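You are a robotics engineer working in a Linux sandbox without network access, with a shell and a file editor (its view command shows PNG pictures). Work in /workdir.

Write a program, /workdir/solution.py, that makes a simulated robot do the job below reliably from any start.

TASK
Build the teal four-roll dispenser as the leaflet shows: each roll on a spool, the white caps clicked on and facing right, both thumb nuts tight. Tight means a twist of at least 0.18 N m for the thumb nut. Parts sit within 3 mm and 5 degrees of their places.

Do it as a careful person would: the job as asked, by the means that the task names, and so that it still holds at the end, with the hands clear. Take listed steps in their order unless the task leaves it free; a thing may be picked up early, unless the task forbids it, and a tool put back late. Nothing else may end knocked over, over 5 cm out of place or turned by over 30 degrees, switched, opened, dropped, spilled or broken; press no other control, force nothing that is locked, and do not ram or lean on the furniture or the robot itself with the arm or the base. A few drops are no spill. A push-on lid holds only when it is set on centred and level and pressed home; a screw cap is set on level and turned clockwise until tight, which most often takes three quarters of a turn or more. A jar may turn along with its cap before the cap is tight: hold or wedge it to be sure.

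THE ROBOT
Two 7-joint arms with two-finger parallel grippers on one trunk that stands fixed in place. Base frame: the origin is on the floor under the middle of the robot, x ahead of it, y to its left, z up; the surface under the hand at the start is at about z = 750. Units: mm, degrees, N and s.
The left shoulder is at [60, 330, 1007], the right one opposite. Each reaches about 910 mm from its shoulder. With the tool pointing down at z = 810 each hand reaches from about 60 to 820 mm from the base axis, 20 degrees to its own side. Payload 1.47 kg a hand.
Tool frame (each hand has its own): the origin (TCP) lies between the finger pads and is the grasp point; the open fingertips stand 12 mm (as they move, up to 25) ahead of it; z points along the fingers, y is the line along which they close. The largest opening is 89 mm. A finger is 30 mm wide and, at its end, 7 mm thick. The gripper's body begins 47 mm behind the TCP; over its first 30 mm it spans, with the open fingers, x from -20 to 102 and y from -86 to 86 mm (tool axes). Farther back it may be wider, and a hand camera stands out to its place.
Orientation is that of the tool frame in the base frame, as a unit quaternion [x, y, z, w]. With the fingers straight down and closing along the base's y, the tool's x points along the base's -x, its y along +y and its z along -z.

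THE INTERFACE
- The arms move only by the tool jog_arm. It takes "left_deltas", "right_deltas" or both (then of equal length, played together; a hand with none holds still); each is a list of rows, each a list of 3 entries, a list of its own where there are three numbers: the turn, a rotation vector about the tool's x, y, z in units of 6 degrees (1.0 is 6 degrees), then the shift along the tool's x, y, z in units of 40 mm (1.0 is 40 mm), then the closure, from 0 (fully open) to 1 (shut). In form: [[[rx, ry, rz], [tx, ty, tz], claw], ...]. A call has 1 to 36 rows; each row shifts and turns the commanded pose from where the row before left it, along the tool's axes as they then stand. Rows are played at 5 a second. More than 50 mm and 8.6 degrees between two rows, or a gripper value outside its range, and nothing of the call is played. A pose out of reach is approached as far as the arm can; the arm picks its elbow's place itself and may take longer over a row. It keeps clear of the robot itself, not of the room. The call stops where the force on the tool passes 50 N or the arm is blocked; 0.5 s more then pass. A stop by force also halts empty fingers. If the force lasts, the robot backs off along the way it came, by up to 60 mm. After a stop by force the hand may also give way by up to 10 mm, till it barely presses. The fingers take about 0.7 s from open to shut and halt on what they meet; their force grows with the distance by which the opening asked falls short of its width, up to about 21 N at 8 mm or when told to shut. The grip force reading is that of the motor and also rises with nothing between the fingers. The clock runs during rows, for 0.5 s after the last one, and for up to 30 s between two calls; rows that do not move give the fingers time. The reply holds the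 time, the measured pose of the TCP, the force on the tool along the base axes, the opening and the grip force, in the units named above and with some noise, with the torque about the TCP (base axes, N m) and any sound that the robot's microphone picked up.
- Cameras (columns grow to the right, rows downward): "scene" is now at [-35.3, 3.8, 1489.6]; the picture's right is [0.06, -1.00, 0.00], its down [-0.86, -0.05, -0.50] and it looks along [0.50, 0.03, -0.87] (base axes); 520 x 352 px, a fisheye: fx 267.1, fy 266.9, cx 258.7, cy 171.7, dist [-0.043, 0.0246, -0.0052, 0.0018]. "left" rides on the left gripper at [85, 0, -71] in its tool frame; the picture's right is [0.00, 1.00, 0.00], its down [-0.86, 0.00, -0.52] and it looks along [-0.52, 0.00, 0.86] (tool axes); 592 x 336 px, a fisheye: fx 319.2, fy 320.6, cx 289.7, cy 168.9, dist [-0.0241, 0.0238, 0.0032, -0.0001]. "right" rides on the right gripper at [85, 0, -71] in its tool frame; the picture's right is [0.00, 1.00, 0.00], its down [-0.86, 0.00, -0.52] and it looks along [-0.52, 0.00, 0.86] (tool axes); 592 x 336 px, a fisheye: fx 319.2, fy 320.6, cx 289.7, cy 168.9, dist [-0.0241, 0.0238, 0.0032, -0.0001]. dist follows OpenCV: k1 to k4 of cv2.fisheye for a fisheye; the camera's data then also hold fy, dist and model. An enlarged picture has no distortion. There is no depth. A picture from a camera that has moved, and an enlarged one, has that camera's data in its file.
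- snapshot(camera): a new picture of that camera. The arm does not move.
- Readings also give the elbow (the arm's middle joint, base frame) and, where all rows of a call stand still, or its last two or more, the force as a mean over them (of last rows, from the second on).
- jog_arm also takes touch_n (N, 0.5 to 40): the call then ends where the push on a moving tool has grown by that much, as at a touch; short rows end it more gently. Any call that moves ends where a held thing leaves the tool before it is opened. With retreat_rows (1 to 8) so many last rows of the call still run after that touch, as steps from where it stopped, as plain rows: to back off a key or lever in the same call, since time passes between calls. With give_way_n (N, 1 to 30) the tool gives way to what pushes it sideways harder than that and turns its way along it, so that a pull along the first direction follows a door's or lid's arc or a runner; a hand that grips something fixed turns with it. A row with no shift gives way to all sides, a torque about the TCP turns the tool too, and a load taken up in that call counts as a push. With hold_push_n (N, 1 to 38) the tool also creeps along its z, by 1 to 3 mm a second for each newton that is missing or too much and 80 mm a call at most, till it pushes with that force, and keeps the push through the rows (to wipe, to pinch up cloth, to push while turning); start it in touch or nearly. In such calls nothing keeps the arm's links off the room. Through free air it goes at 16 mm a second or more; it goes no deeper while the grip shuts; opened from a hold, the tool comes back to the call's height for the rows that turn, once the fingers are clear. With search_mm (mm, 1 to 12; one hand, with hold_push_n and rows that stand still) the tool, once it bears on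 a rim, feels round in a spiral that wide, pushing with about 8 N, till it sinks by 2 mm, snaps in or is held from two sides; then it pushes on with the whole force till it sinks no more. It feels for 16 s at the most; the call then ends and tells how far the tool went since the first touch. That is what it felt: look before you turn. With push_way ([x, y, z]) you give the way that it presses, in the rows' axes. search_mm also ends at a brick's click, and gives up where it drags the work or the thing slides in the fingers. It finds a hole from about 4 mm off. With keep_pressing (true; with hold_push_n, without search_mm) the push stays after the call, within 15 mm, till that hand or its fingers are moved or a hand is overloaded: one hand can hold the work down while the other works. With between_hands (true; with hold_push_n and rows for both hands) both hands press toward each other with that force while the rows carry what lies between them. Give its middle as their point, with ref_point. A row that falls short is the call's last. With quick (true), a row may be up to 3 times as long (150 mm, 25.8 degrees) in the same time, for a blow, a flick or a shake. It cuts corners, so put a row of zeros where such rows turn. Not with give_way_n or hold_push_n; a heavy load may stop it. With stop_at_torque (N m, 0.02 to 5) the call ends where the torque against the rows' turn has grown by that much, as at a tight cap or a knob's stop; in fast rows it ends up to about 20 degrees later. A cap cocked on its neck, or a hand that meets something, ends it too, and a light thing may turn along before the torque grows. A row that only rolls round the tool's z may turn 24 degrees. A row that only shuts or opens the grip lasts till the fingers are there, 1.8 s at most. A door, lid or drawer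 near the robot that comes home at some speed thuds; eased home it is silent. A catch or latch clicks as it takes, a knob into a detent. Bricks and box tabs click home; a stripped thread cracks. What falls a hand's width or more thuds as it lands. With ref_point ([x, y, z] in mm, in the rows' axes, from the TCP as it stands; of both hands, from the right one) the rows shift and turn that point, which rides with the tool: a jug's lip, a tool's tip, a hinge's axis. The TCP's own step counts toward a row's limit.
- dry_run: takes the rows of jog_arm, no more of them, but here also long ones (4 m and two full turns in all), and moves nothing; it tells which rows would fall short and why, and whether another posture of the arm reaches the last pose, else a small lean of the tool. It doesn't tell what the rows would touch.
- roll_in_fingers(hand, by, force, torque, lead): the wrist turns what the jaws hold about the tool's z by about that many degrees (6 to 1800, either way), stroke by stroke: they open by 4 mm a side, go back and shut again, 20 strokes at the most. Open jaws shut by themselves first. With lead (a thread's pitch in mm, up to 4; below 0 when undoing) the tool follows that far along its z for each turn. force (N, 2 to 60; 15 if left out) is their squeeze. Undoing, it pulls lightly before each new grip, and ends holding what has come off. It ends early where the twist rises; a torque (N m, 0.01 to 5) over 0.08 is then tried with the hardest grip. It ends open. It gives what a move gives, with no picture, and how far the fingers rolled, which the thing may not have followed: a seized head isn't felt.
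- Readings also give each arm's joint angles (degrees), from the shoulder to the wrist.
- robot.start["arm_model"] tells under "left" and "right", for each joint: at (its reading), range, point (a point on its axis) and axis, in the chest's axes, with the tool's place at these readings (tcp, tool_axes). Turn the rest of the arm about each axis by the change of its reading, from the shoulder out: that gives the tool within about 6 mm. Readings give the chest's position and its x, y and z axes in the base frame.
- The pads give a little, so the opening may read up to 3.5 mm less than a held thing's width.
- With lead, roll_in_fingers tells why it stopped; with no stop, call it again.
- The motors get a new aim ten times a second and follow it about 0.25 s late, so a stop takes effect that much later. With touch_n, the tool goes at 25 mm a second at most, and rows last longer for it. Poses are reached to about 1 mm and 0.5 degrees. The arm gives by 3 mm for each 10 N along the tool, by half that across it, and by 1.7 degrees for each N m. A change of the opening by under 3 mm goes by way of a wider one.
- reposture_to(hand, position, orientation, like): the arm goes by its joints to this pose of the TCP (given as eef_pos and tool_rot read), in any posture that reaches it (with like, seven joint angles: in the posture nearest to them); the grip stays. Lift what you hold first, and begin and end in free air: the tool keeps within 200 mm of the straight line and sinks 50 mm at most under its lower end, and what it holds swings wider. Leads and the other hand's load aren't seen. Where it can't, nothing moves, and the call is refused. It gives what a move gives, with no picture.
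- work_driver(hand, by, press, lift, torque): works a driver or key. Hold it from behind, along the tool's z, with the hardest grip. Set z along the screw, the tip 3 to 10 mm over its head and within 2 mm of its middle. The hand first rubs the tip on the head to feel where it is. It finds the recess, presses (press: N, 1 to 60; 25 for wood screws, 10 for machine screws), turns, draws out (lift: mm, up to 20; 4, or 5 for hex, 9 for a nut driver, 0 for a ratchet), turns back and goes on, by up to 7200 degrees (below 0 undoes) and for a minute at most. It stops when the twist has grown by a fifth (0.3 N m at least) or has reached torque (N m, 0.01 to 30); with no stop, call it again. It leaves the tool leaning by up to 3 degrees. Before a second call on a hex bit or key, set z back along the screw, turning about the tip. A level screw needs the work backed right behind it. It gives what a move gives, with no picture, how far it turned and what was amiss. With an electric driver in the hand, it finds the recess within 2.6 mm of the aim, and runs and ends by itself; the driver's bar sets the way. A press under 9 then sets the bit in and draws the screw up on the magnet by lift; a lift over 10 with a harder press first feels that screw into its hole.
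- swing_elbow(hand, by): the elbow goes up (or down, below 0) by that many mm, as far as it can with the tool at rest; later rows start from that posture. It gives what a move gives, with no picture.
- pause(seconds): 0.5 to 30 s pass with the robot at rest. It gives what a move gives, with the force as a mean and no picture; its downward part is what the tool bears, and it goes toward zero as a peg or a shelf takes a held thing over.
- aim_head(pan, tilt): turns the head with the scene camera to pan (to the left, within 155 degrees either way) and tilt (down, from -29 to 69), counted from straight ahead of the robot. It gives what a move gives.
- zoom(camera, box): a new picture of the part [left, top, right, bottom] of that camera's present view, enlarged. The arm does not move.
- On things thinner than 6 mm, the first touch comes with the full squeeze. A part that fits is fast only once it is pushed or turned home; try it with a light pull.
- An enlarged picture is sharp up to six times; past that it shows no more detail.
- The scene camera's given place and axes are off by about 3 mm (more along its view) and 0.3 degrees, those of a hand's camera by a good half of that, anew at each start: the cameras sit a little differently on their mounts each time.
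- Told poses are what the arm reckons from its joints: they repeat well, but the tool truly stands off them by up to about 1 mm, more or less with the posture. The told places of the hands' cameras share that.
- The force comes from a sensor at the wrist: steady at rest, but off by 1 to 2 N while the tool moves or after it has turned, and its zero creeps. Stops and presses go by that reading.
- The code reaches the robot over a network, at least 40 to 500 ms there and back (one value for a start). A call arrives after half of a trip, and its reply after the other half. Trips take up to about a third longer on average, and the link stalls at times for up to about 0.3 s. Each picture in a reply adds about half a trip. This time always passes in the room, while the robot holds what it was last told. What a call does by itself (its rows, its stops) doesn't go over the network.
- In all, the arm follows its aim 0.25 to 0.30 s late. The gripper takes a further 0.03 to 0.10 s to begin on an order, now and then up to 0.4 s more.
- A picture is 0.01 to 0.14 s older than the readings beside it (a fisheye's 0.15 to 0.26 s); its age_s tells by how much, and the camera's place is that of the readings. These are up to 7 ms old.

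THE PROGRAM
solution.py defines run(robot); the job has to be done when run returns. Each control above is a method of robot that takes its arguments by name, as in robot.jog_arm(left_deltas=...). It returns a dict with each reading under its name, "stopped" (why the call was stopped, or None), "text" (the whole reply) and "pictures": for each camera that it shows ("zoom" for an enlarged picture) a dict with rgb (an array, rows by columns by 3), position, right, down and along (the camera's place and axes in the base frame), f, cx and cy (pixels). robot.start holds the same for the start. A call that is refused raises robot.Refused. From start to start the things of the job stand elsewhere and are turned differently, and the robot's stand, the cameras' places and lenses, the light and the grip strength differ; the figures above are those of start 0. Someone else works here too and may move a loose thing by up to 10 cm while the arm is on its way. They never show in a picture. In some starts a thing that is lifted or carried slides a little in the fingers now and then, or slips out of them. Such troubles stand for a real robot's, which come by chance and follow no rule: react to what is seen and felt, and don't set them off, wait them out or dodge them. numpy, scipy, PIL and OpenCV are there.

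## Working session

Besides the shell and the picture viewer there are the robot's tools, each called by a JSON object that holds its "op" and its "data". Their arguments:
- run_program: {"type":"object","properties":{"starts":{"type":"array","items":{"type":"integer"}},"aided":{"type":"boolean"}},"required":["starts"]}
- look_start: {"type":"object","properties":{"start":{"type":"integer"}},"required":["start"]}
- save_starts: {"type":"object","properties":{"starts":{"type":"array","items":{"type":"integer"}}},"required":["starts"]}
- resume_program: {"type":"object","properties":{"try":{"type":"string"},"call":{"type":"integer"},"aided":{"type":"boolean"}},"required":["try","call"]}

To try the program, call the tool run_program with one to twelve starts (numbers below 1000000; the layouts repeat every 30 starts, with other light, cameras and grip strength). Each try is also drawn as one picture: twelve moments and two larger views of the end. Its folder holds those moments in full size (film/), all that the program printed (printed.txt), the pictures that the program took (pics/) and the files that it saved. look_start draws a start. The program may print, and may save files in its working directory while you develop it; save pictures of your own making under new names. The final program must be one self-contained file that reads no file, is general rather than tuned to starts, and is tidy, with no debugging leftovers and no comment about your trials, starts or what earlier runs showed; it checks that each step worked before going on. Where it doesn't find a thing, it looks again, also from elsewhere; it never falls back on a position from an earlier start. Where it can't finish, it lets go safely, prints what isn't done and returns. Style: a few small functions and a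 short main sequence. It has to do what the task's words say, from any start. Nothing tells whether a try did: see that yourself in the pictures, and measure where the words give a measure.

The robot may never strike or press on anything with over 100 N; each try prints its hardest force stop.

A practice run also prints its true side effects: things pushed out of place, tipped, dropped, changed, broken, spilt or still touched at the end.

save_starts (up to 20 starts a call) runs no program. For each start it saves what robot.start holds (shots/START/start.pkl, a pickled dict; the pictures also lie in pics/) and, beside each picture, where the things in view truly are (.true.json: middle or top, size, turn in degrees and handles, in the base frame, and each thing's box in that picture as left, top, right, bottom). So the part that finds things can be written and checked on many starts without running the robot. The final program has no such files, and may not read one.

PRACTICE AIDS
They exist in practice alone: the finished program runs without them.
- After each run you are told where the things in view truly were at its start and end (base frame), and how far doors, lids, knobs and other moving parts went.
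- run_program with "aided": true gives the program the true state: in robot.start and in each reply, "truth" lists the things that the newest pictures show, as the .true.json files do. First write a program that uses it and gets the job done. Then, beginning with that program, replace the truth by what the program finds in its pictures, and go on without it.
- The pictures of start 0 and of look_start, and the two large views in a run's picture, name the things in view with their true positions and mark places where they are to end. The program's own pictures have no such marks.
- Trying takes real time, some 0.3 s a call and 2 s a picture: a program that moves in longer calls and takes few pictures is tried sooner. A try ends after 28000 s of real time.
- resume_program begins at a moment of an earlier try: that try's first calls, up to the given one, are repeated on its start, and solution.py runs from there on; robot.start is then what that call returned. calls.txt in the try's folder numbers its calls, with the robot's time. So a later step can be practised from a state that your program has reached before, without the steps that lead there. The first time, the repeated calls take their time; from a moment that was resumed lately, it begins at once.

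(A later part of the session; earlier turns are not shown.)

View /workdir/pics/m.png

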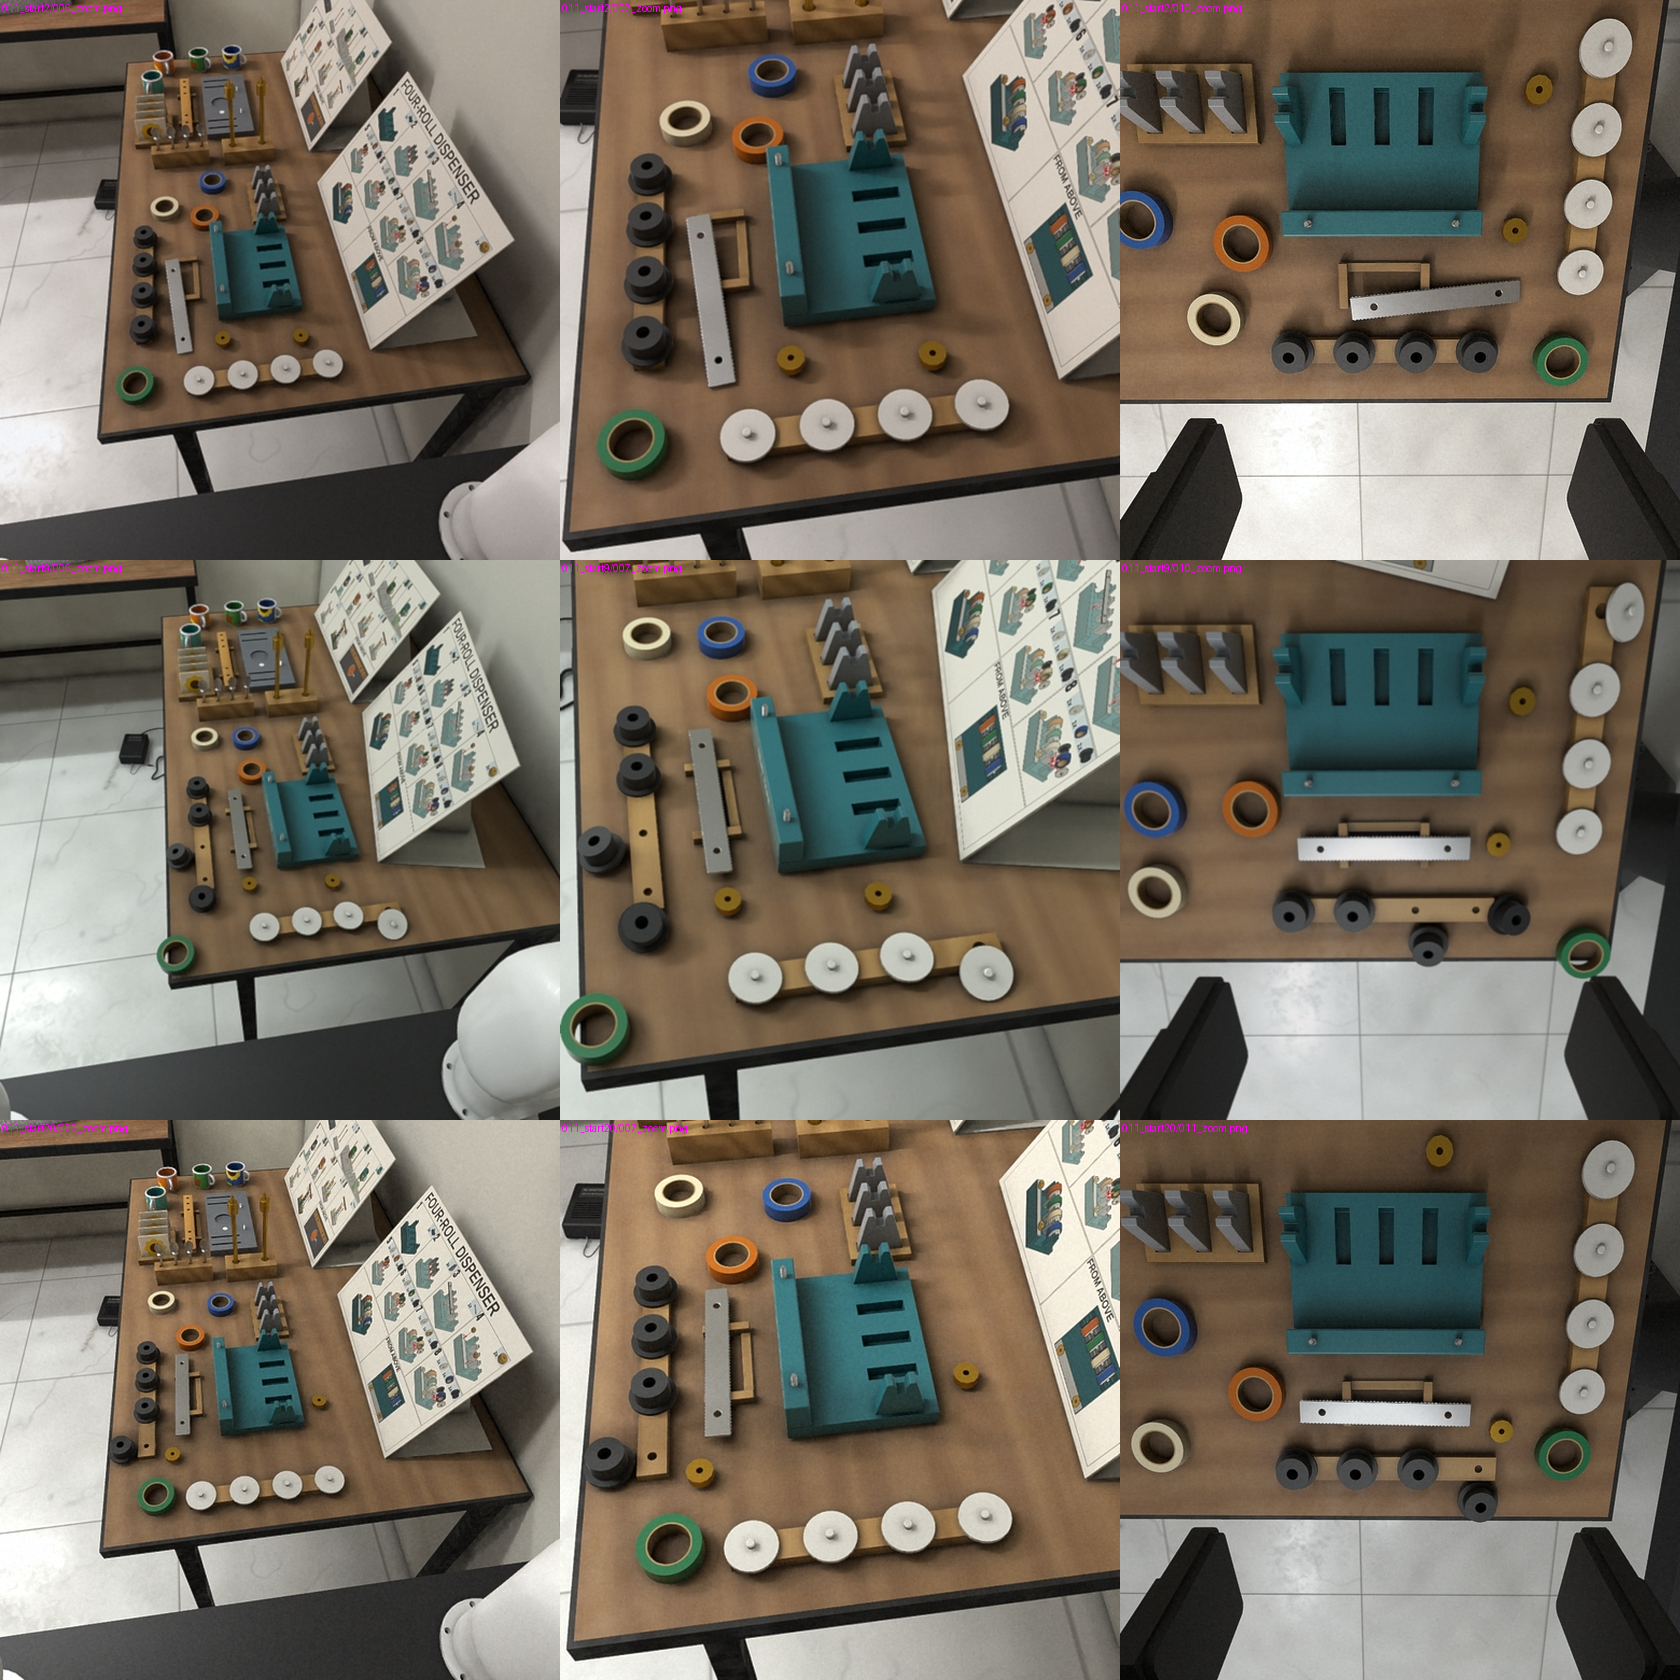

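```bash
cd /workdir && ls -la . src dev pics runs && cat src/a_geom.py && cat dev/lib0.py && cat dev/kin.py && cat dev/truths.py && cat solution.py | tail -60
```

```text
.:
total 40
drwxr-xr-x  8 agent agent 4096 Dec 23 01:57 .
drwxr-xr-x 22 root  root  4096 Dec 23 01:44 ..
drwxr-xr-x  2 agent agent 4096 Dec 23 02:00 dev
drwxr-xr-x  2 agent agent 4096 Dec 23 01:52 pics
drwxr-xr-x 22 agent agent 4096 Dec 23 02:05 runs
drwxr-xr-x 32 agent agent 4096 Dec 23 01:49 shots
-rw-r--r--  1 agent agent 4780 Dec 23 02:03 solution.py
drwxr-xr-x  2 agent agent 4096 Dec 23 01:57 src
drwxr-xr-x  3 agent agent 4096 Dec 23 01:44 start0

dev:
total 52
drwxr-xr-x 2 agent agent 4096 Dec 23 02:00 .
drwxr-xr-x 8 agent agent 4096 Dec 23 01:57 ..
-rw-r--r-- 1 agent agent 1020 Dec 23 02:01 grip.py
-rw-r--r-- 1 agent agent 1764 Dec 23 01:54 kin.py
-rw-r--r-- 1 agent agent 3682 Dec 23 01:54 lib0.py
-rw-r--r-- 1 agent agent 6061 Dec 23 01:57 meas.py
-rw-r--r-- 1 agent agent 2718 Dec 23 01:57 meas2.py
-rw-r--r-- 1 agent agent  618 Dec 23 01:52 mont.py
-rw-r--r-- 1 agent agent  614 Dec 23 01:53 ov.py
-rw-r--r-- 1 agent agent  348 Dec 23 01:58 ov2.py
-rw-r--r-- 1 agent agent 3032 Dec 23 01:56 tri.py
-rw-r--r-- 1 agent agent  693 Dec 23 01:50 truths.py

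pics:
total 8444
drwxr-xr-x 2 agent agent    4096 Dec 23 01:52 .
drwxr-xr-x 8 agent agent    4096 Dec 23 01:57 ..
-rw-r--r-- 1 agent agent 3831034 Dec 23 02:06 m.png
-rw-r--r-- 1 agent agent 4801000 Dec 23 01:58 m2.png

runs:
total 88
drwxr-xr-x 22 agent agent 4096 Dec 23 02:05 .
drwxr-xr-x  8 agent agent 4096 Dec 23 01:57 ..
drwxr-xr-x  3 agent agent 4096 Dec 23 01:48 002_start1
drwxr-xr-x  4 agent agent 4096 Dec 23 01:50 004_start0
drwxr-xr-x  4 agent agent 4096 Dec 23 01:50 005_start0
drwxr-xr-x  4 agent agent 4096 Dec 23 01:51 006_start0
drwxr-xr-x  4 agent agent 4096 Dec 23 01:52 007_start0
drwxr-xr-x  4 agent agent 4096 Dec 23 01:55 008_start0
drwxr-xr-x  4 agent agent 4096 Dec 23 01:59 009_start9
drwxr-xr-x  4 agent agent 4096 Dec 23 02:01 010_start6
drwxr-xr-x  4 agent agent 4096 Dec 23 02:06 011_start0
drwxr-xr-x  4 agent agent 4096 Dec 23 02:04 011_start12
drwxr-xr-x  4 agent agent 4096 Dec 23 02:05 011_start14
drwxr-xr-x  4 agent agent 4096 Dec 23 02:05 011_start17
drwxr-xr-x  4 agent agent 4096 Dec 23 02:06 011_start2
drwxr-xr-x  4 agent agent 4096 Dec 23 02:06 011_start20
drwxr-xr-x  4 agent agent 4096 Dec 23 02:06 011_start22
drwxr-xr-x  4 agent agent 4096 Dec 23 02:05 011_start25
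drwxr-xr-x  4 agent agent 4096 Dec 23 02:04 011_start28
drwxr-xr-x  4 agent agent 4096 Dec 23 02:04 011_start29
drwxr-xr-x  4 agent agent 4096 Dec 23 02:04 011_start8
drwxr-xr-x  4 agent agent 4096 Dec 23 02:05 011_start9

src:
total 16
drwxr-xr-x 2 agent agent 4096 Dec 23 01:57 .
drwxr-xr-x 8 agent agent 4096 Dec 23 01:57 ..
-rw-r--r-- 1 agent agent 4378 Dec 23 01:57 a_geom.py
import itertools

import cv2
import numpy as np
from scipy.spatial import ConvexHull
from scipy.spatial.transform import Rotation

TABLE = 750.0
X, Y, Z = np.eye(3)
inv = np.linalg.inv
norm = np.linalg.norm


# ---------------------------------------------------------------- poses (4 x 4, mm and degrees)

def shift(*offset):
    pose = np.eye(4)
    pose[:3, 3] = np.ravel(offset)
    return pose


def turn(rotvec):
    pose = np.eye(4)
    pose[:3, :3] = cv2.Rodrigues(np.radians(rotvec))[0]
    return pose


def apply(pose, points):
    return points @ pose[:3, :3].T + pose[:3, 3]


def nudged(pose, step):
    """The pose shifted by step[:3] and turned about its own origin by step[3:]."""
    return shift(pose[:3, 3] + step[:3]) @ turn(step[3:]) @ shift(-pose[:3, 3]) @ pose


def offset(start, end):
    """The step that nudges one pose into another."""
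    rotation = Rotation.from_matrix(end[:3, :3] @ start[:3, :3].T)
    return np.r_[end[:3, 3] - start[:3, 3], rotation.as_rotvec(degrees=True)]


def heading(degrees):
    return np.array([np.cos(np.radians(degrees)), np.sin(np.radians(degrees)), 0])


# ---------------------------------------------------------------- shapes

def box(xs, ys, zs):
    return np.array(list(itertools.product(xs, ys, zs)), float)


def disc(radius, low, high, x=0, y=0):
    sides = 36 if radius > 10 else 20
    return np.array([radius * heading(360 * k / sides) + [x, y, z] for k in range(sides) for z in (low, high)])


def hull_edges(hull, spacing):
    """Samples along the edges of a convex hull: point, direction and the two face normals."""
    rows = []
    for face, corner in itertools.product(range(len(hull.simplices)), range(3)):
        other = hull.neighbors[face, corner]
        normals = hull.equations[[face, other], :3]
        if other > face and normals[0] @ normals[1] < 0.9999:
            a, b = hull.points[np.delete(hull.simplices[face], corner)]
            count = max(1, round(norm(b - a) / spacing))
            rows += [[a + (b - a) * (k + 0.5) / count, (b - a) / norm(b - a), *normals] for k in range(count)]
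    return np.array(rows)


def within(planes, points):
    return (points @ planes[:, :3].T + planes[:, 3]).max(-1) < 0


class Shape:
    """Convex solids less convex holes."""

    def __init__(self, solids, holes=(), spacing=2.0):
        hulls = [ConvexHull(corners) for corners in (*solids, *holes)]
        planes = [np.unique(hull.equations.round(5), axis=0) for hull in hulls]
        self.solids, self.holes = planes[:len(solids)], planes[len(solids):]
        self.corners = np.vstack(solids)
        edges = np.vstack([hull_edges(hull, spacing) for hull in hulls])
        point, along, normal = edges[:, None, 0], edges[:, None, 1], edges[:, None, 2]
        angle = np.radians(np.arange(5, 360, 10))[:, None]
        filled = self.contains(point + 0.2 * (np.cos(angle) * normal + np.sin(angle) * np.cross(along, normal))).mean(1)
        self.edges = edges[(filled > 0) & (filled < 1)]
        self.sharp = abs(filled[(filled > 0) & (filled < 1)] - 0.5) > 0.09

    def hollow(self, points):
        return sum((within(planes, points) for planes in self.holes), np.zeros(points.shape[:-1])) > 0

    def contains(self, points):
        return (sum(within(planes, points) for planes in self.solids) > 0) & ~self.hollow(points)

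    def hides(self, points, eye):
        """Which of the points the shape hides from the eye."""
        hidden = np.zeros(len(points), bool)
        for planes in self.solids:
            height = points @ planes[:, :3].T + planes[:, 3] + 0.1
            rate = (eye - points) @ planes[:, :3].T + 1e-9
            enter = np.where(rate < 0, -height / rate, 0).max(1).clip(0)
            leave = np.where(rate > 0, -height / rate, 1).min(1).clip(None, 1)
            hit = np.flatnonzero(leave > enter)
            share = np.linspace(enter[hit], leave[hit], 9)[1:-1, :, None]
            hidden[hit] |= ~self.hollow(points[hit] + share * (eye - points[hit])).all(0)
        return hidden

    def outline(self, eye):
        """Points and directions of the edges that show from the eye."""
        facing = np.einsum("nk,njk->nj", eye - self.edges[:, 0], self.edges[:, 2:]) > 0
        edges = self.edges[self.sharp | (facing[:, 0] != facing[:, 1])]
        edges = edges[~self.hides(edges[:, 0], eye)]
        return edges[:, 0], edges[:, 1]
import numpy as np
from scipy.spatial.transform import Rotation as Rot, Slerp
DOWN=Rot.from_quat([0,1,0,0])
def rz(a): return Rot.from_euler('z',a,degrees=True)
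def ry(a): return Rot.from_euler('y',a,degrees=True)
def rx(a): return Rot.from_euler('x',a,degrees=True)
class Arm:
    def __init__(s,robot,side):
        s.robot,s.side=robot,side; s.take(robot.start); s.cp,s.cr=s.p,s.r; s.claw=0
    def take(s,r):
        s.last=r; s.p=np.array(r[s.side+'_eef_pos']); s.r=Rot.from_quat(r[s.side+'_tool_rot']); return r
    def rows(s,p,r,claw,step=40,turn=8):
        p=np.array(p,float)
        n=int(max(1,np.ceil(np.linalg.norm(p-s.cp)/step),np.ceil(np.degrees((s.cr.inv()*r).magnitude())/turn)))
        sl=Slerp([0,1],Rot.concatenate([s.cr,r])); p0=s.cp; out=[]
        for i in range(1,n+1):
            q=p0+(p-p0)*i/n; rr=sl(i/n)
            out.append([((s.cr.inv()*rr).as_rotvec(degrees=True)/6).tolist(),(s.cr.inv().apply(q-s.cp)/40).tolist(),claw])
            s.cp,s.cr=q,rr
        return out
    def go(s,p=None,r=None,w=None,step=40,**kw):
        if w is not None: s.claw=float(np.clip(1-w/89,0,1))
        rows=s.rows(s.cp if p is None else p,s.cr if r is None else r,s.claw,step)
        for i in range(0,len(rows),36):
            rep=s.take(s.robot.jog_arm(**{s.side+'_deltas':rows[i:i+36]},**kw))
            if rep['stopped']:
                print('STOP',rep['stopped']); s.cp,s.cr=s.p,s.r; break
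        print(s.side,'at',s.p,'err',(s.p-s.cp).round(1),round(np.degrees((s.r.inv()*s.cr).magnitude()),2),'J',rep[s.side+'_joint angles'],'E',rep[s.side+'_elbow'],'F',rep[s.side+'_force'],'w',rep[s.side+'_grip_width'])
        return rep
import numpy as np
from scipy.spatial.transform import Rotation as Rot
class Kin:
    def __init__(s,m):
        s.at=np.array(m['at']);s.pt=np.array(m['point'])+[0,0,1007];s.ax=np.array(m['axis']);s.tcp=np.array(m['tcp'])+[0,0,1007];s.R=np.array(m['tool_axes']).T;s.rng=np.array(m['range'])
    def fk(s,q):
        R=np.eye(3);t=np.zeros(3);P=[];A=[]
        for i in range(7):
            P.append(R@s.pt[i]+t);A.append(R@s.ax[i])
            Ri=Rot.from_rotvec(s.ax[i]*np.radians(q[i]-s.at[i])).as_matrix()
            t=t+R@(s.pt[i]-Ri@s.pt[i]);R=R@Ri
        return R@s.tcp+t,R@s.R,np.array(P),np.array(A)
    def ik(s,p,R,q):
        q=np.array(q,float)
        for _ in range(200):
            p0,R0,P,A=s.fk(q)
            e=np.r_[p-p0,200*Rot.from_matrix(R@R0.T).as_rotvec()]
            if np.linalg.norm(e)<.1:break
            J=np.vstack([np.cross(A,p0-P).T,200*A.T])
            d=np.degrees(J.T@np.linalg.solve(J@J.T+100*np.eye(6),e))
            q=np.clip(q+d*min(1,10/abs(d).max()),s.rng[:,0],s.rng[:,1])
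        return q,np.linalg.norm(e)
def park(robot):
    k=Kin(robot.start['arm_model']['right']); q=[12,0,0,55,0,80,k.at[6]]
    p,R,_,_=k.fk(q)
    r=robot.reposture_to(hand='right',position=p.tolist(),orientation=Rot.from_matrix(R).as_quat().tolist(),like=[float(x) for x in q])
    print('parked',r['stopped'],r['right_eef_pos'],r['right_joint angles'],r.get('hardest press of base, trunk or arm so far'))
CAM=np.array([85,0,-71.]);CR=np.array([[0,1,0],[-.8566,0,-.516],[-.516,0,.8566]])
def zoom(L,pt,rad):
    c=CR@(L.r.inv().apply(np.array(pt)-L.p)-CAM); th=np.arctan2(np.hypot(*c[:2]),c[2])
    uv=np.array([290,169])+320*th*c[:2]/max(1e-6,np.hypot(*c[:2])); h=320*rad/np.linalg.norm(c)
    b=[int(max(0,uv[0]-h)),int(max(0,uv[1]-h)),int(min(592,uv[0]+h)),int(min(336,uv[1]+h))]
    r=L.robot.zoom(camera=L.side,box=b); print('zoom',b,r['text'][:12]); return r
def lookat(L,pt,R,d,off=0):
    a=np.radians(31-off); v=np.array([-np.sin(a),0,np.cos(a)])
    L.go(np.array(pt)-R.apply(CAM+d*v),R)
import numpy as np,pickle
from scipy.spatial.transform import Rotation as Rot
class Kin:
    def __init__(s,m):
        s.at=np.array(m['at']);s.pt=np.array(m['point'])+[0,0,1007];s.ax=np.array(m['axis']);s.tcp=np.array(m['tcp'])+[0,0,1007];s.R=np.array(m['tool_axes']).T;s.rng=np.array(m['range'])
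    def fk(s,q):
        R=np.eye(3);t=np.zeros(3);P=[];A=[]
        for i in range(7):
            P.append(R@s.pt[i]+t);A.append(R@s.ax[i])
            Ri=Rot.from_rotvec(s.ax[i]*np.radians(q[i]-s.at[i])).as_matrix()
            t=t+R@(s.pt[i]-Ri@s.pt[i]);R=R@Ri
        return R@s.tcp+t,R@s.R,np.array(P),np.array(A)
    def ik(s,p,R,q):
        q=np.array(q,float)
        for _ in range(200):
            p0,R0,P,A=s.fk(q)
            e=np.r_[p-p0,200*Rot.from_matrix(R@R0.T).as_rotvec()]
            if np.linalg.norm(e)<.1:break
            J=np.vstack([np.cross(A,p0-P).T,200*A.T])
            d=np.degrees(J.T@np.linalg.solve(J@J.T+100*np.eye(6),e))
            q=np.clip(q+d*min(1,10/abs(d).max()),s.rng[:,0],s.rng[:,1])
        return q,np.linalg.norm(e)
if __name__=='__main__':
    np.set_printoptions(precision=1,suppress=True,linewidth=150)
    for st in (0,9):
      d=pickle.load(open(f'/workdir/shots/{st}/start.pkl','rb'))
      for side in ('left','right'):
        k=Kin(d['arm_model'][side]); print(side,*k.fk(np.zeros(7)),sep='\n')
        if st: break
    k=Kin(d['arm_model']['right'])
    D=np.diag([-1.,1,-1])
    for p,t in (([400,-250,1300],0),([450,-270,1350],45),([450,-270,1400],60),([450,-270,1450],90),([350,-250,1450],90),([350,-200,1500],90)):
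        q,e=k.ik(np.array(p),Rot.from_euler('y',-t,degrees=True).as_matrix()@D,[20,-20,0,120,0,80,-150]);print(p,t,q,e,k.fk(q)[2][[2,3,4,6]].tolist() and k.fk(q)[2][[2,3,4,6]].ravel())
import json,glob
def truth(s):
    T={}
    for f in glob.glob(f'/workdir/shots/{s}/pics/*.true.json'):
        for t in json.load(open(f))['things']:
            c=t.get('centre') or t.get('top')
            T[(t['name'],tuple(c))]=t
    return [T[k] for k in sorted(T)]
if __name__=='__main__':
  for s in range(30):
    print(s,'|',' '.join(f"{t['name'].replace('reel support','S').replace('spool cap','C').replace('tape spool','P').replace(' tape roll','').replace('tear plate','T')}({t['centre'][0]:.0f},{t['centre'][1]:.0f},{t['centre'][2]:.0f}"+(f" y{t['yaw']:.0f}" if 'plate' in t['name'] or 'supp' in t['name'] else '')+(f" t{t['tilt']}" if t['tilt'] else '')+")" for t in truth(s)))
        rows=s.rows(s.cp if p is None else p,s.cr if r is None else r,s.claw,step)
        for i in range(0,len(rows),36):
            rep=s.take(s.robot.jog_arm(**{s.side+'_deltas':rows[i:i+36]},**kw))
            if rep['stopped']:
                print('STOP',rep['stopped']); s.cp,s.cr=s.p,s.r; break
        print(s.side,'at',s.p,'err',(s.p-s.cp).round(1),round(np.degrees((s.r.inv()*s.cr).magnitude()),2),'J',rep[s.side+'_joint angles'],'E',rep[s.side+'_elbow'],'F',rep[s.side+'_force'],'w',rep[s.side+'_grip_width'])
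        return rep
import numpy as np
from scipy.spatial.transform import Rotation as Rot
class Kin:
    def __init__(s,m):
        s.at=np.array(m['at']);s.pt=np.array(m['point'])+[0,0,1007];s.ax=np.array(m['axis']);s.tcp=np.array(m['tcp'])+[0,0,1007];s.R=np.array(m['tool_axes']).T;s.rng=np.array(m['range'])
    def fk(s,q):
        R=np.eye(3);t=np.zeros(3);P=[];A=[]
        for i in range(7):
            P.append(R@s.pt[i]+t);A.append(R@s.ax[i])
            Ri=Rot.from_rotvec(s.ax[i]*np.radians(q[i]-s.at[i])).as_matrix()
            t=t+R@(s.pt[i]-Ri@s.pt[i]);R=R@Ri
        return R@s.tcp+t,R@s.R,np.array(P),np.array(A)
    def ik(s,p,R,q):
        q=np.array(q,float)
        for _ in range(200):
            p0,R0,P,A=s.fk(q)
            e=np.r_[p-p0,200*Rot.from_matrix(R@R0.T).as_rotvec()]
            if np.linalg.norm(e)<.1:break
            J=np.vstack([np.cross(A,p0-P).T,200*A.T])
            d=np.degrees(J.T@np.linalg.solve(J@J.T+100*np.eye(6),e))
            q=np.clip(q+d*min(1,10/abs(d).max()),s.rng[:,0],s.rng[:,1])
        return q,np.linalg.norm(e)
def park(robot):
    k=Kin(robot.start['arm_model']['right']); q=[12,0,0,55,0,80,k.at[6]]
    p,R,_,_=k.fk(q)
    r=robot.reposture_to(hand='right',position=p.tolist(),orientation=Rot.from_matrix(R).as_quat().tolist(),like=[float(x) for x in q])
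    print('parked',r['stopped'],r['right_eef_pos'],r['right_joint angles'],r.get('hardest press of base, trunk or arm so far'))
CAM=np.array([85,0,-71.]);CR=np.array([[0,1,0],[-.8566,0,-.516],[-.516,0,.8566]])
def zoom(L,pt,rad):
    c=CR@(L.r.inv().apply(np.array(pt)-L.p)-CAM); th=np.arctan2(np.hypot(*c[:2]),c[2])
    uv=np.array([290,169])+320*th*c[:2]/max(1e-6,np.hypot(*c[:2])); h=320*rad/np.linalg.norm(c)
    b=[int(max(0,uv[0]-h)),int(max(0,uv[1]-h)),int(min(592,uv[0]+h)),int(min(336,uv[1]+h))]
    r=L.robot.zoom(camera=L.side,box=b); print('zoom',b,r['text'][:12]); return r
def lookat(L,pt,R,d,off=0):
    a=np.radians(31-off); v=np.array([-np.sin(a),0,np.cos(a)])
    L.go(np.array(pt)-R.apply(CAM+d*v),R)
def szoom(robot,c,pts):
    d=(np.array(pts)-c['position'])@np.array([c['right'],c['down'],c['along']]).T
    r=np.hypot(d[:,0],d[:,1]); uv=d[:,:2]/r[:,None]*np.arctan2(r,d[:,2])[:,None]*c['f']+[c['cx'],c['cy']]
    return robot.zoom(camera='scene',box=[int(x) for x in (*uv.min(0),*uv.max(0))])
def run(robot):
    y0=max(t['centre'][1] for t in robot.start['truth'] if t['name']=='tape spool' and t['centre'][2]==771)-133
    for side,q in (('right',[12,0,0,55,0,80,0]),('left',[0,-10,0,110,0,80,0])):
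        p,R,_,_=Kin(robot.start['arm_model'][side]).fk(q)
        r=robot.reposture_to(hand=side,position=p.tolist(),orientation=Rot.from_matrix(R).as_quat().tolist(),like=q)
        if r['stopped']: print(r['text'])
    L=Arm(robot,'left'); L.take(r); L.cp,L.cr=L.p,L.r
    robot.aim_head(pan=-8,tilt=50)
    c=robot.snapshot(camera='scene')['pictures']['scene']
    robot.zoom(camera='scene',box=[140,60,390,310])
    szoom(robot,c,[[x,y+y0,760] for x in (250,850) for y in (-270,200)])
    L.go([520,50+y0,1150],rz(90)*ry(15)*DOWN); L.go()
    robot.zoom(camera='left',box=[115,60,465,200])
```

```bash
cd /workdir && cat dev/meas.py && cat dev/mont.py && ls runs/011_start0 runs/011_start0/pics runs/008_start0/pics && cat shots/0/pics/*scene*.true.json | head -150
```

```text
import sys,json; sys.path.insert(0,'/workdir/src')
from a_geom import *
from PIL import Image
np.set_printoptions(precision=2,suppress=True,linewidth=150)
class V:
    def __init__(s,f):
        c=json.load(open(f[:-3]+'json')); s.rgb=np.array(Image.open(f).convert('RGB'))
        s.told=shift(c['position']); s.told[:3,:3]=Rotation.from_matrix(np.array([c['right'],c['down'],c['along']]).T).as_matrix()
        s.f0=c['f']; s.c=np.array([c['cx'],c['cy']]); s.cal(np.zeros(7))
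        s.im=cv2.GaussianBlur(np.sqrt(s.rgb.astype(np.float32)+4)*16,(0,0),0.9)
    def cal(s,k): s.pose=s.told@shift(k[:3])@turn(k[3:6]); s.f=s.f0*(1+k[6]/100); s.eye=s.pose[:3,3]
    def proj(s,P):
        c=apply(inv(s.pose),P); return c[:,:2]/c[:,2:]*s.f+s.c
    def match(s,P,T,sig):
        u=s.proj(P); t=s.proj(P+T*.1)-u; n=t[:,::-1]*[1,-1]/norm(t,axis=1)[:,None]
        px=s.f/norm(P-s.eye,axis=1); R=int(2.5*sig*px.max())+3
        k=np.arange(-R,R+1); G=(u[:,None]+n[:,None]*k[:,None]).astype(np.float32)
        pr=sum(cv2.remap(s.im,(G+a*n[:,None,::-1]*[1,-1]).astype(np.float32),None,cv2.INTER_LINEAR,borderMode=cv2.BORDER_REPLICATE) for a in (-1.5,0,1.5))/3
        g=norm(pr[:,2:]-pr[:,:-2],axis=2); a,b,c=g[:,:-2],g[:,1:-1],g[:,2:]
        d=k[2:-2]+.5*(a-c)/np.minimum(a-2*b+c,-1e-6)
        sc=np.where((b>=a)&(b>c)&(b>3),np.minimum(b,40)*np.exp(-.5*(d/px[:,None]/sig)**2),0)
        j=sc.argmax(1); i=np.arange(len(j)); ok=(sc[i,j]>1)&(u>3).all(1)&(u<s.rgb.shape[0]-4).all(1)
        return u+n*np.where(ok,d[i,j],0)[:,None],n/px[:,None],ok*np.minimum(b[i,j],20)/20
def draw(v,items,scale=2):
    im=cv2.resize(v.rgb,None,fx=scale,fy=scale,interpolation=cv2.INTER_CUBIC)
    for P in items:
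        for u in v.proj(P): 
            if abs(u).max()<3000: cv2.circle(im,tuple(((u+.5)*scale*16-8).astype(int).tolist()),14,(255,0,0),-1,cv2.LINE_AA,4)
    return im[::-1,::-1]
def solve(build,par,views,k,freek=True,sigs=(2,1.5,1,.7,.5,.4,.4),fixed=(),pv=[4,4,4,200,200,200,1e8]):
    """build(par)-> list of (solids,holes) in world coordinates"""
    names=[n for n in par if n not in fixed]
    nv=len(views)
    for v in views:
        if not hasattr(v,'dk'): v.dk=np.zeros(7)
    for sig in sigs:
        B=build(par); S=[Shape(*b) for b in B]
        Bd=[build({**par,n:par[n]+.01}) for n in names]
        Js=[];rs=[];ws=[];shown={}
        for bi,sh in enumerate(S):
            # sensitivity of each edge sample: interpolate along its hull edge
            key={}
            for ci,C in enumerate((*B[bi][0],*B[bi][1])):
                E=hull_edges(ConvexHull(C),2.0); D=np.array([((*b[bi][0],*b[bi][1])[ci]-C)/.01 for b in Bd])
                for e in E:
                    rel=C-e[0]; al=rel@e[1]; on=np.flatnonzero(norm(rel-al[:,None]*e[1],axis=1)<1e-5); i0,i1=on[al[on].argmin()],on[al[on].argmax()]
                    f=-al[i0]/(al[i1]-al[i0]); key[tuple(e[0].round(4))]=D[:,i0]*(1-f)+D[:,i1]*f
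            for vi,v in enumerate(views):
                v.cal(k+v.dk); P,T=sh.outline(v.eye)
                m=apply(inv(v.pose),P)[:,2]>30
                for o in S:
                    if o is not sh: m&=~o.hides(P,v.eye)
                u=v.proj(P); m&=(u>3).all(1)&(u<v.rgb.shape[0]-4).all(1)
                P,T=P[m],T[m]
                if not len(P): continue
                shown.setdefault(vi,[]).append(P)
                q,n,w=v.match(P,T,sig); r=((v.proj(P)-q)*n).sum(1)
                dP=np.array([key[tuple(p.round(4))] for p in P])
                J=[(((v.proj(P+dP[:,j]*.01)-q)*n).sum(1)-r)/.01 for j in range(len(names))]
                for j in range(7):
                    v.cal(k+v.dk+np.eye(7)[j]*.01); J.append((((v.proj(P)-q)*n).sum(1)-r)/.01)
                v.cal(k+v.dk); Jv=np.zeros((len(r),7*nv)); Jv[:,7*vi:7*vi+7]=np.array(J[-7:]).T; Js.append(np.hstack([np.array(J).T,Jv])); rs.append(r); ws.append(w/(1+(r/(sig*.6))**2))
        J=np.vstack(Js);r=np.concatenate(rs);w=np.concatenate(ws)
        H=J.T@(J*w[:,None])+np.diag([.05]*len(names)+([.01]*7 if freek is True else [1e9]*7 if freek is False else freek)+pv*nv)
        g=J.T@(w*r); g[-7*nv:]+=np.array(pv*nv)*np.concatenate([v.dk for v in views]); d=-np.linalg.solve(H,g)
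        for v,x in zip(views,d[-7*nv:].reshape(-1,7)): v.dk=v.dk+x
        for n,x in zip(names,d): par[n]+=x
        k=k+d[len(names):][:7]
    sd=np.sqrt(np.diag(inv(H)))*.3
    print('n',len(r),'med',np.median(abs(r[w>0])).round(3),'k',k,'sd',sd[len(names):][:7]); print(np.array([v.dk for v in views])); print(', '.join(f'{n}={par[n]:.2f}({s:.2f})' for n,s in zip(names,sd)))
    return k,[draw(v,shown.get(i,[])) for i,v in enumerate(views)]
def horn(p,x,y,z0,top,t):
    so=np.vstack([box((x-t,x+t),(y-p['hw'],y+p['hw']),(z0,top-p['hh'])),box((x-t,x+t),(y-p['ht'],y+p['ht']),(top,))]) if z0<top-p['hh']-1 else np.vstack([box((x-t,x+t),(y-p['hw'],y+p['hw']),(z0,)),box((x-t,x+t),(y-p['ht'],y+p['ht']),(top,))])
    return so,[box((x-t,x+t),(y-p['nw'],y+p['nw']),(top-p['nd'],top)),np.vstack([box((x-t,x+t),(y-p['nw'],y+p['nw']),(top-p['fd'],)),box((x-t,x+t),(y-p['fw'],y+p['fw']),(top,))])]
def base(p):
    x,y=p['x'],p['y']; xs=(x-p['L'],x+p['L'])
    so=[box(xs,(y+p['yb'],y+p['yf']),(750,p['zd'])),box(xs,(y+p['yr'],y+p['yf']),(p['zd'],p['zr']))]+[disc(p['sr'],p['zr'],p['zs'],x+s*p['sx'],y+p['sy']) for s in (-1,1)]
    ho=[box((x+i*p['pitch']-p['st'],x+i*p['pitch']+p['st']),(y-p['sw'],y+p['sw']),(p['zb'],p['zd'])) for i in (-1,0,1)]
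    for s in (-1,1):
        a,b=horn({**p,'hh':60},x+s*p['hx'],y,p['zd'],p['zh'],p['t']); so.append(a); ho+=b
    return so,ho
BP=dict(x=535,y=-109,L=97,yb=-38,yf=112,yr=90,zd=768,zr=804,zs=819,sr=3,sx=70,sy=101,pitch=43,st=7.4,sw=25.4,zb=756,hx=86,zh=818,t=7,hw=25,ht=14,nw=4.5,nd=14,fd=6,fw=8)
if __name__=='__main__':
    R='/workdir/runs/008_start0/pics/%03d_zoom.png'
    k,ims=solve(lambda p:[base(p)],BP,[V(R%n) for n in (3,6,8,11,20,29)],np.array([0,2.,1,0,0,0,0]),sigs=(3,3,2,2,1.5,1,.7,.5,.4,.4))
    Image.fromarray(np.vstack([np.hstack(ims[:3]),np.hstack(ims[3:])])).resize((1998,1332),Image.LANCZOS).save('/workdir/pics/m.png')
import sys
from PIL import Image
# usage: mont.py out cols size rot files...
out,cols,size,rot=sys.argv[1],int(sys.argv[2]),int(sys.argv[3]),int(sys.argv[4]); fs=sys.argv[5:]
from PIL import ImageDraw
ims=[Image.open(f).convert('RGB').rotate(rot,expand=True) for f in fs]
ims=[i.resize((size,int(size*i.height/i.width)),Image.LANCZOS) for i in ims]
h=max(i.height for i in ims); rows=(len(ims)+cols-1)//cols
M=Image.new('RGB',(cols*size,rows*h))
for k,i in enumerate(ims):
    ImageDraw.Draw(i).text((2,2),'/'.join(fs[k].split('/')[-3::2])[:40],fill=(255,0,255))
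    M.paste(i,((k%cols)*size,(k//cols)*h))
M.save(out)
runs/008_start0/pics:
000_left.json
000_left.png
000_right.json
000_right.png
000_scene.json
000_scene.png
003_zoom.json
003_zoom.png
006_zoom.json
006_zoom.png
008_zoom.json
008_zoom.png
011_zoom.json
011_zoom.png
012_zoom.json
012_zoom.png
015_zoom.json
015_zoom.png
018_zoom.json
018_zoom.png
020_zoom.json
020_zoom.png
023_zoom.json
023_zoom.png
027_zoom.json
027_zoom.png
029_zoom.json
029_zoom.png
031_zoom.json
031_zoom.png
034_zoom.json
034_zoom.png
038_scene.json
038_scene.png
039_zoom.json
039_zoom.png

runs/011_start0:
calls.txt
film
film.png
pics
printed.txt
solution.py

runs/011_start0/pics:
000_left.json
000_left.png
000_right.json
000_right.png
000_scene.json
000_scene.png
005_scene.json
005_scene.png
006_zoom.json
006_zoom.png
007_zoom.json
007_zoom.png
010_zoom.json
010_zoom.png
{"time_s": 0.0, "things": [{"name": "reel support", "centre": [762.0, -122.0, 785.0], "size": [14.0, 50.0, 62.0], "yaw": 180.0, "tilt": 0, "foot_top_z": [754.0, 816.0], "box": [293, 79, 307, 91]}, {"name": "reel support", "centre": [720.0, -122.0, 785.0], "size": [14.0, 50.0, 62.0], "yaw": 180.0, "tilt": 0, "foot_top_z": [754.0, 816.0], "box": [293, 86, 307, 98]}, {"name": "reel support", "centre": [678.0, -122.0, 785.0], "size": [14.0, 50.0, 62.0], "yaw": 180.0, "tilt": 0, "foot_top_z": [754.0, 816.0], "box": [294, 93, 307, 106]}, {"name": "tape spool", "centre": [640.0, 133.0, 771.0], "size": [48.0, 48.0, 29.0], "yaw": 180.0, "tilt": 0, "foot_top_z": [756.0, 785.0], "box": [226, 101, 239, 113]}, {"name": "orange tape roll", "centre": [708.0, -33.0, 759.0], "size": [58.0, 58.0, 19.0], "yaw": 180.0, "tilt": 0, "foot_top_z": [750.0, 769.0], "box": [270, 91, 286, 106]}, {"name": "tape spool", "centre": [570.0, 133.0, 771.0], "size":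 [48.0, 48.0, 29.0], "yaw": -180.0, "tilt": 0, "foot_top_z": [756.0, 785.0], "box": [223, 115, 237, 129]}, {"name": "green tape roll", "centre": [298.0, 154.0, 759.0], "size": [58.0, 58.0, 19.0], "yaw": -84.0, "tilt": 0, "foot_top_z": [750.0, 769.0], "box": [204, 182, 223, 203]}, {"name": "tape spool", "centre": [497.0, 165.0, 765.0], "size": [48.0, 48.0, 29.0], "yaw": 69.0, "tilt": 18, "foot_top_z": [742.0, 789.0], "box": [212, 131, 226, 146]}, {"name": "cream tape roll", "centre": [817.0, 111.0, 759.0], "size": [58.0, 58.0, 19.0], "yaw": -124.0, "tilt": 0, "foot_top_z": [750.0, 769.0], "box": [237, 73, 250, 85]}, {"name": "tape spool", "centre": [430.0, 133.0, 771.0], "size": [48.0, 48.0, 29.0], "yaw": -180.0, "tilt": 0, "foot_top_z": [756.0, 785.0], "box": [218, 147, 232, 163]}, {"name": "blue tape roll", "centre": [794.0, -39.0, 759.0], "size": [58.0, 58.0, 19.0], "yaw": -103.0, "tilt": 0, "foot_top_z": [750.0, 769.0], "box": [271, 77, 287, 90]}, {"name": "tear plate", "centre": [533.0, 59.0, 764.0], "size": [190.0, 24.0, 4.0], "yaw": 172.0, "tilt": 0, "foot_top_z": [762.0, 766.0], "box": [240, 111, 259, 155]}, {"name": "spool cap", "centre": [323.0, 43.0, 765.0], "size": [48.0, 48.0, 19.0], "yaw": -180.0, "tilt": 0, "foot_top_z": [756.0, 775.0], "box": [243, 178, 259, 193]}, {"name": "spool cap", "centre": [323.0, -27.0, 765.0], "size": [48.0, 48.0, 19.0], "yaw": 180.0, "tilt": 0, "foot_top_z": [756.0, 775.0], "box": [265, 180, 281, 194]}, {"name": "spool cap", "centre": [323.0, -97.0, 765.0], "size": [48.0, 48.0, 19.0], "yaw": 180.0, "tilt": 0, "foot_top_z": [756.0, 775.0], "box": [289, 181, 305, 195]}, {"name": "spool cap", "centre": [299.0, -162.0, 761.0], "size": [48.0, 48.0, 19.0], "yaw": -174.0, "tilt": 26, "foot_top_z": [741.0, 781.0], "box": [309, 188, 326,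 204]}]}
```

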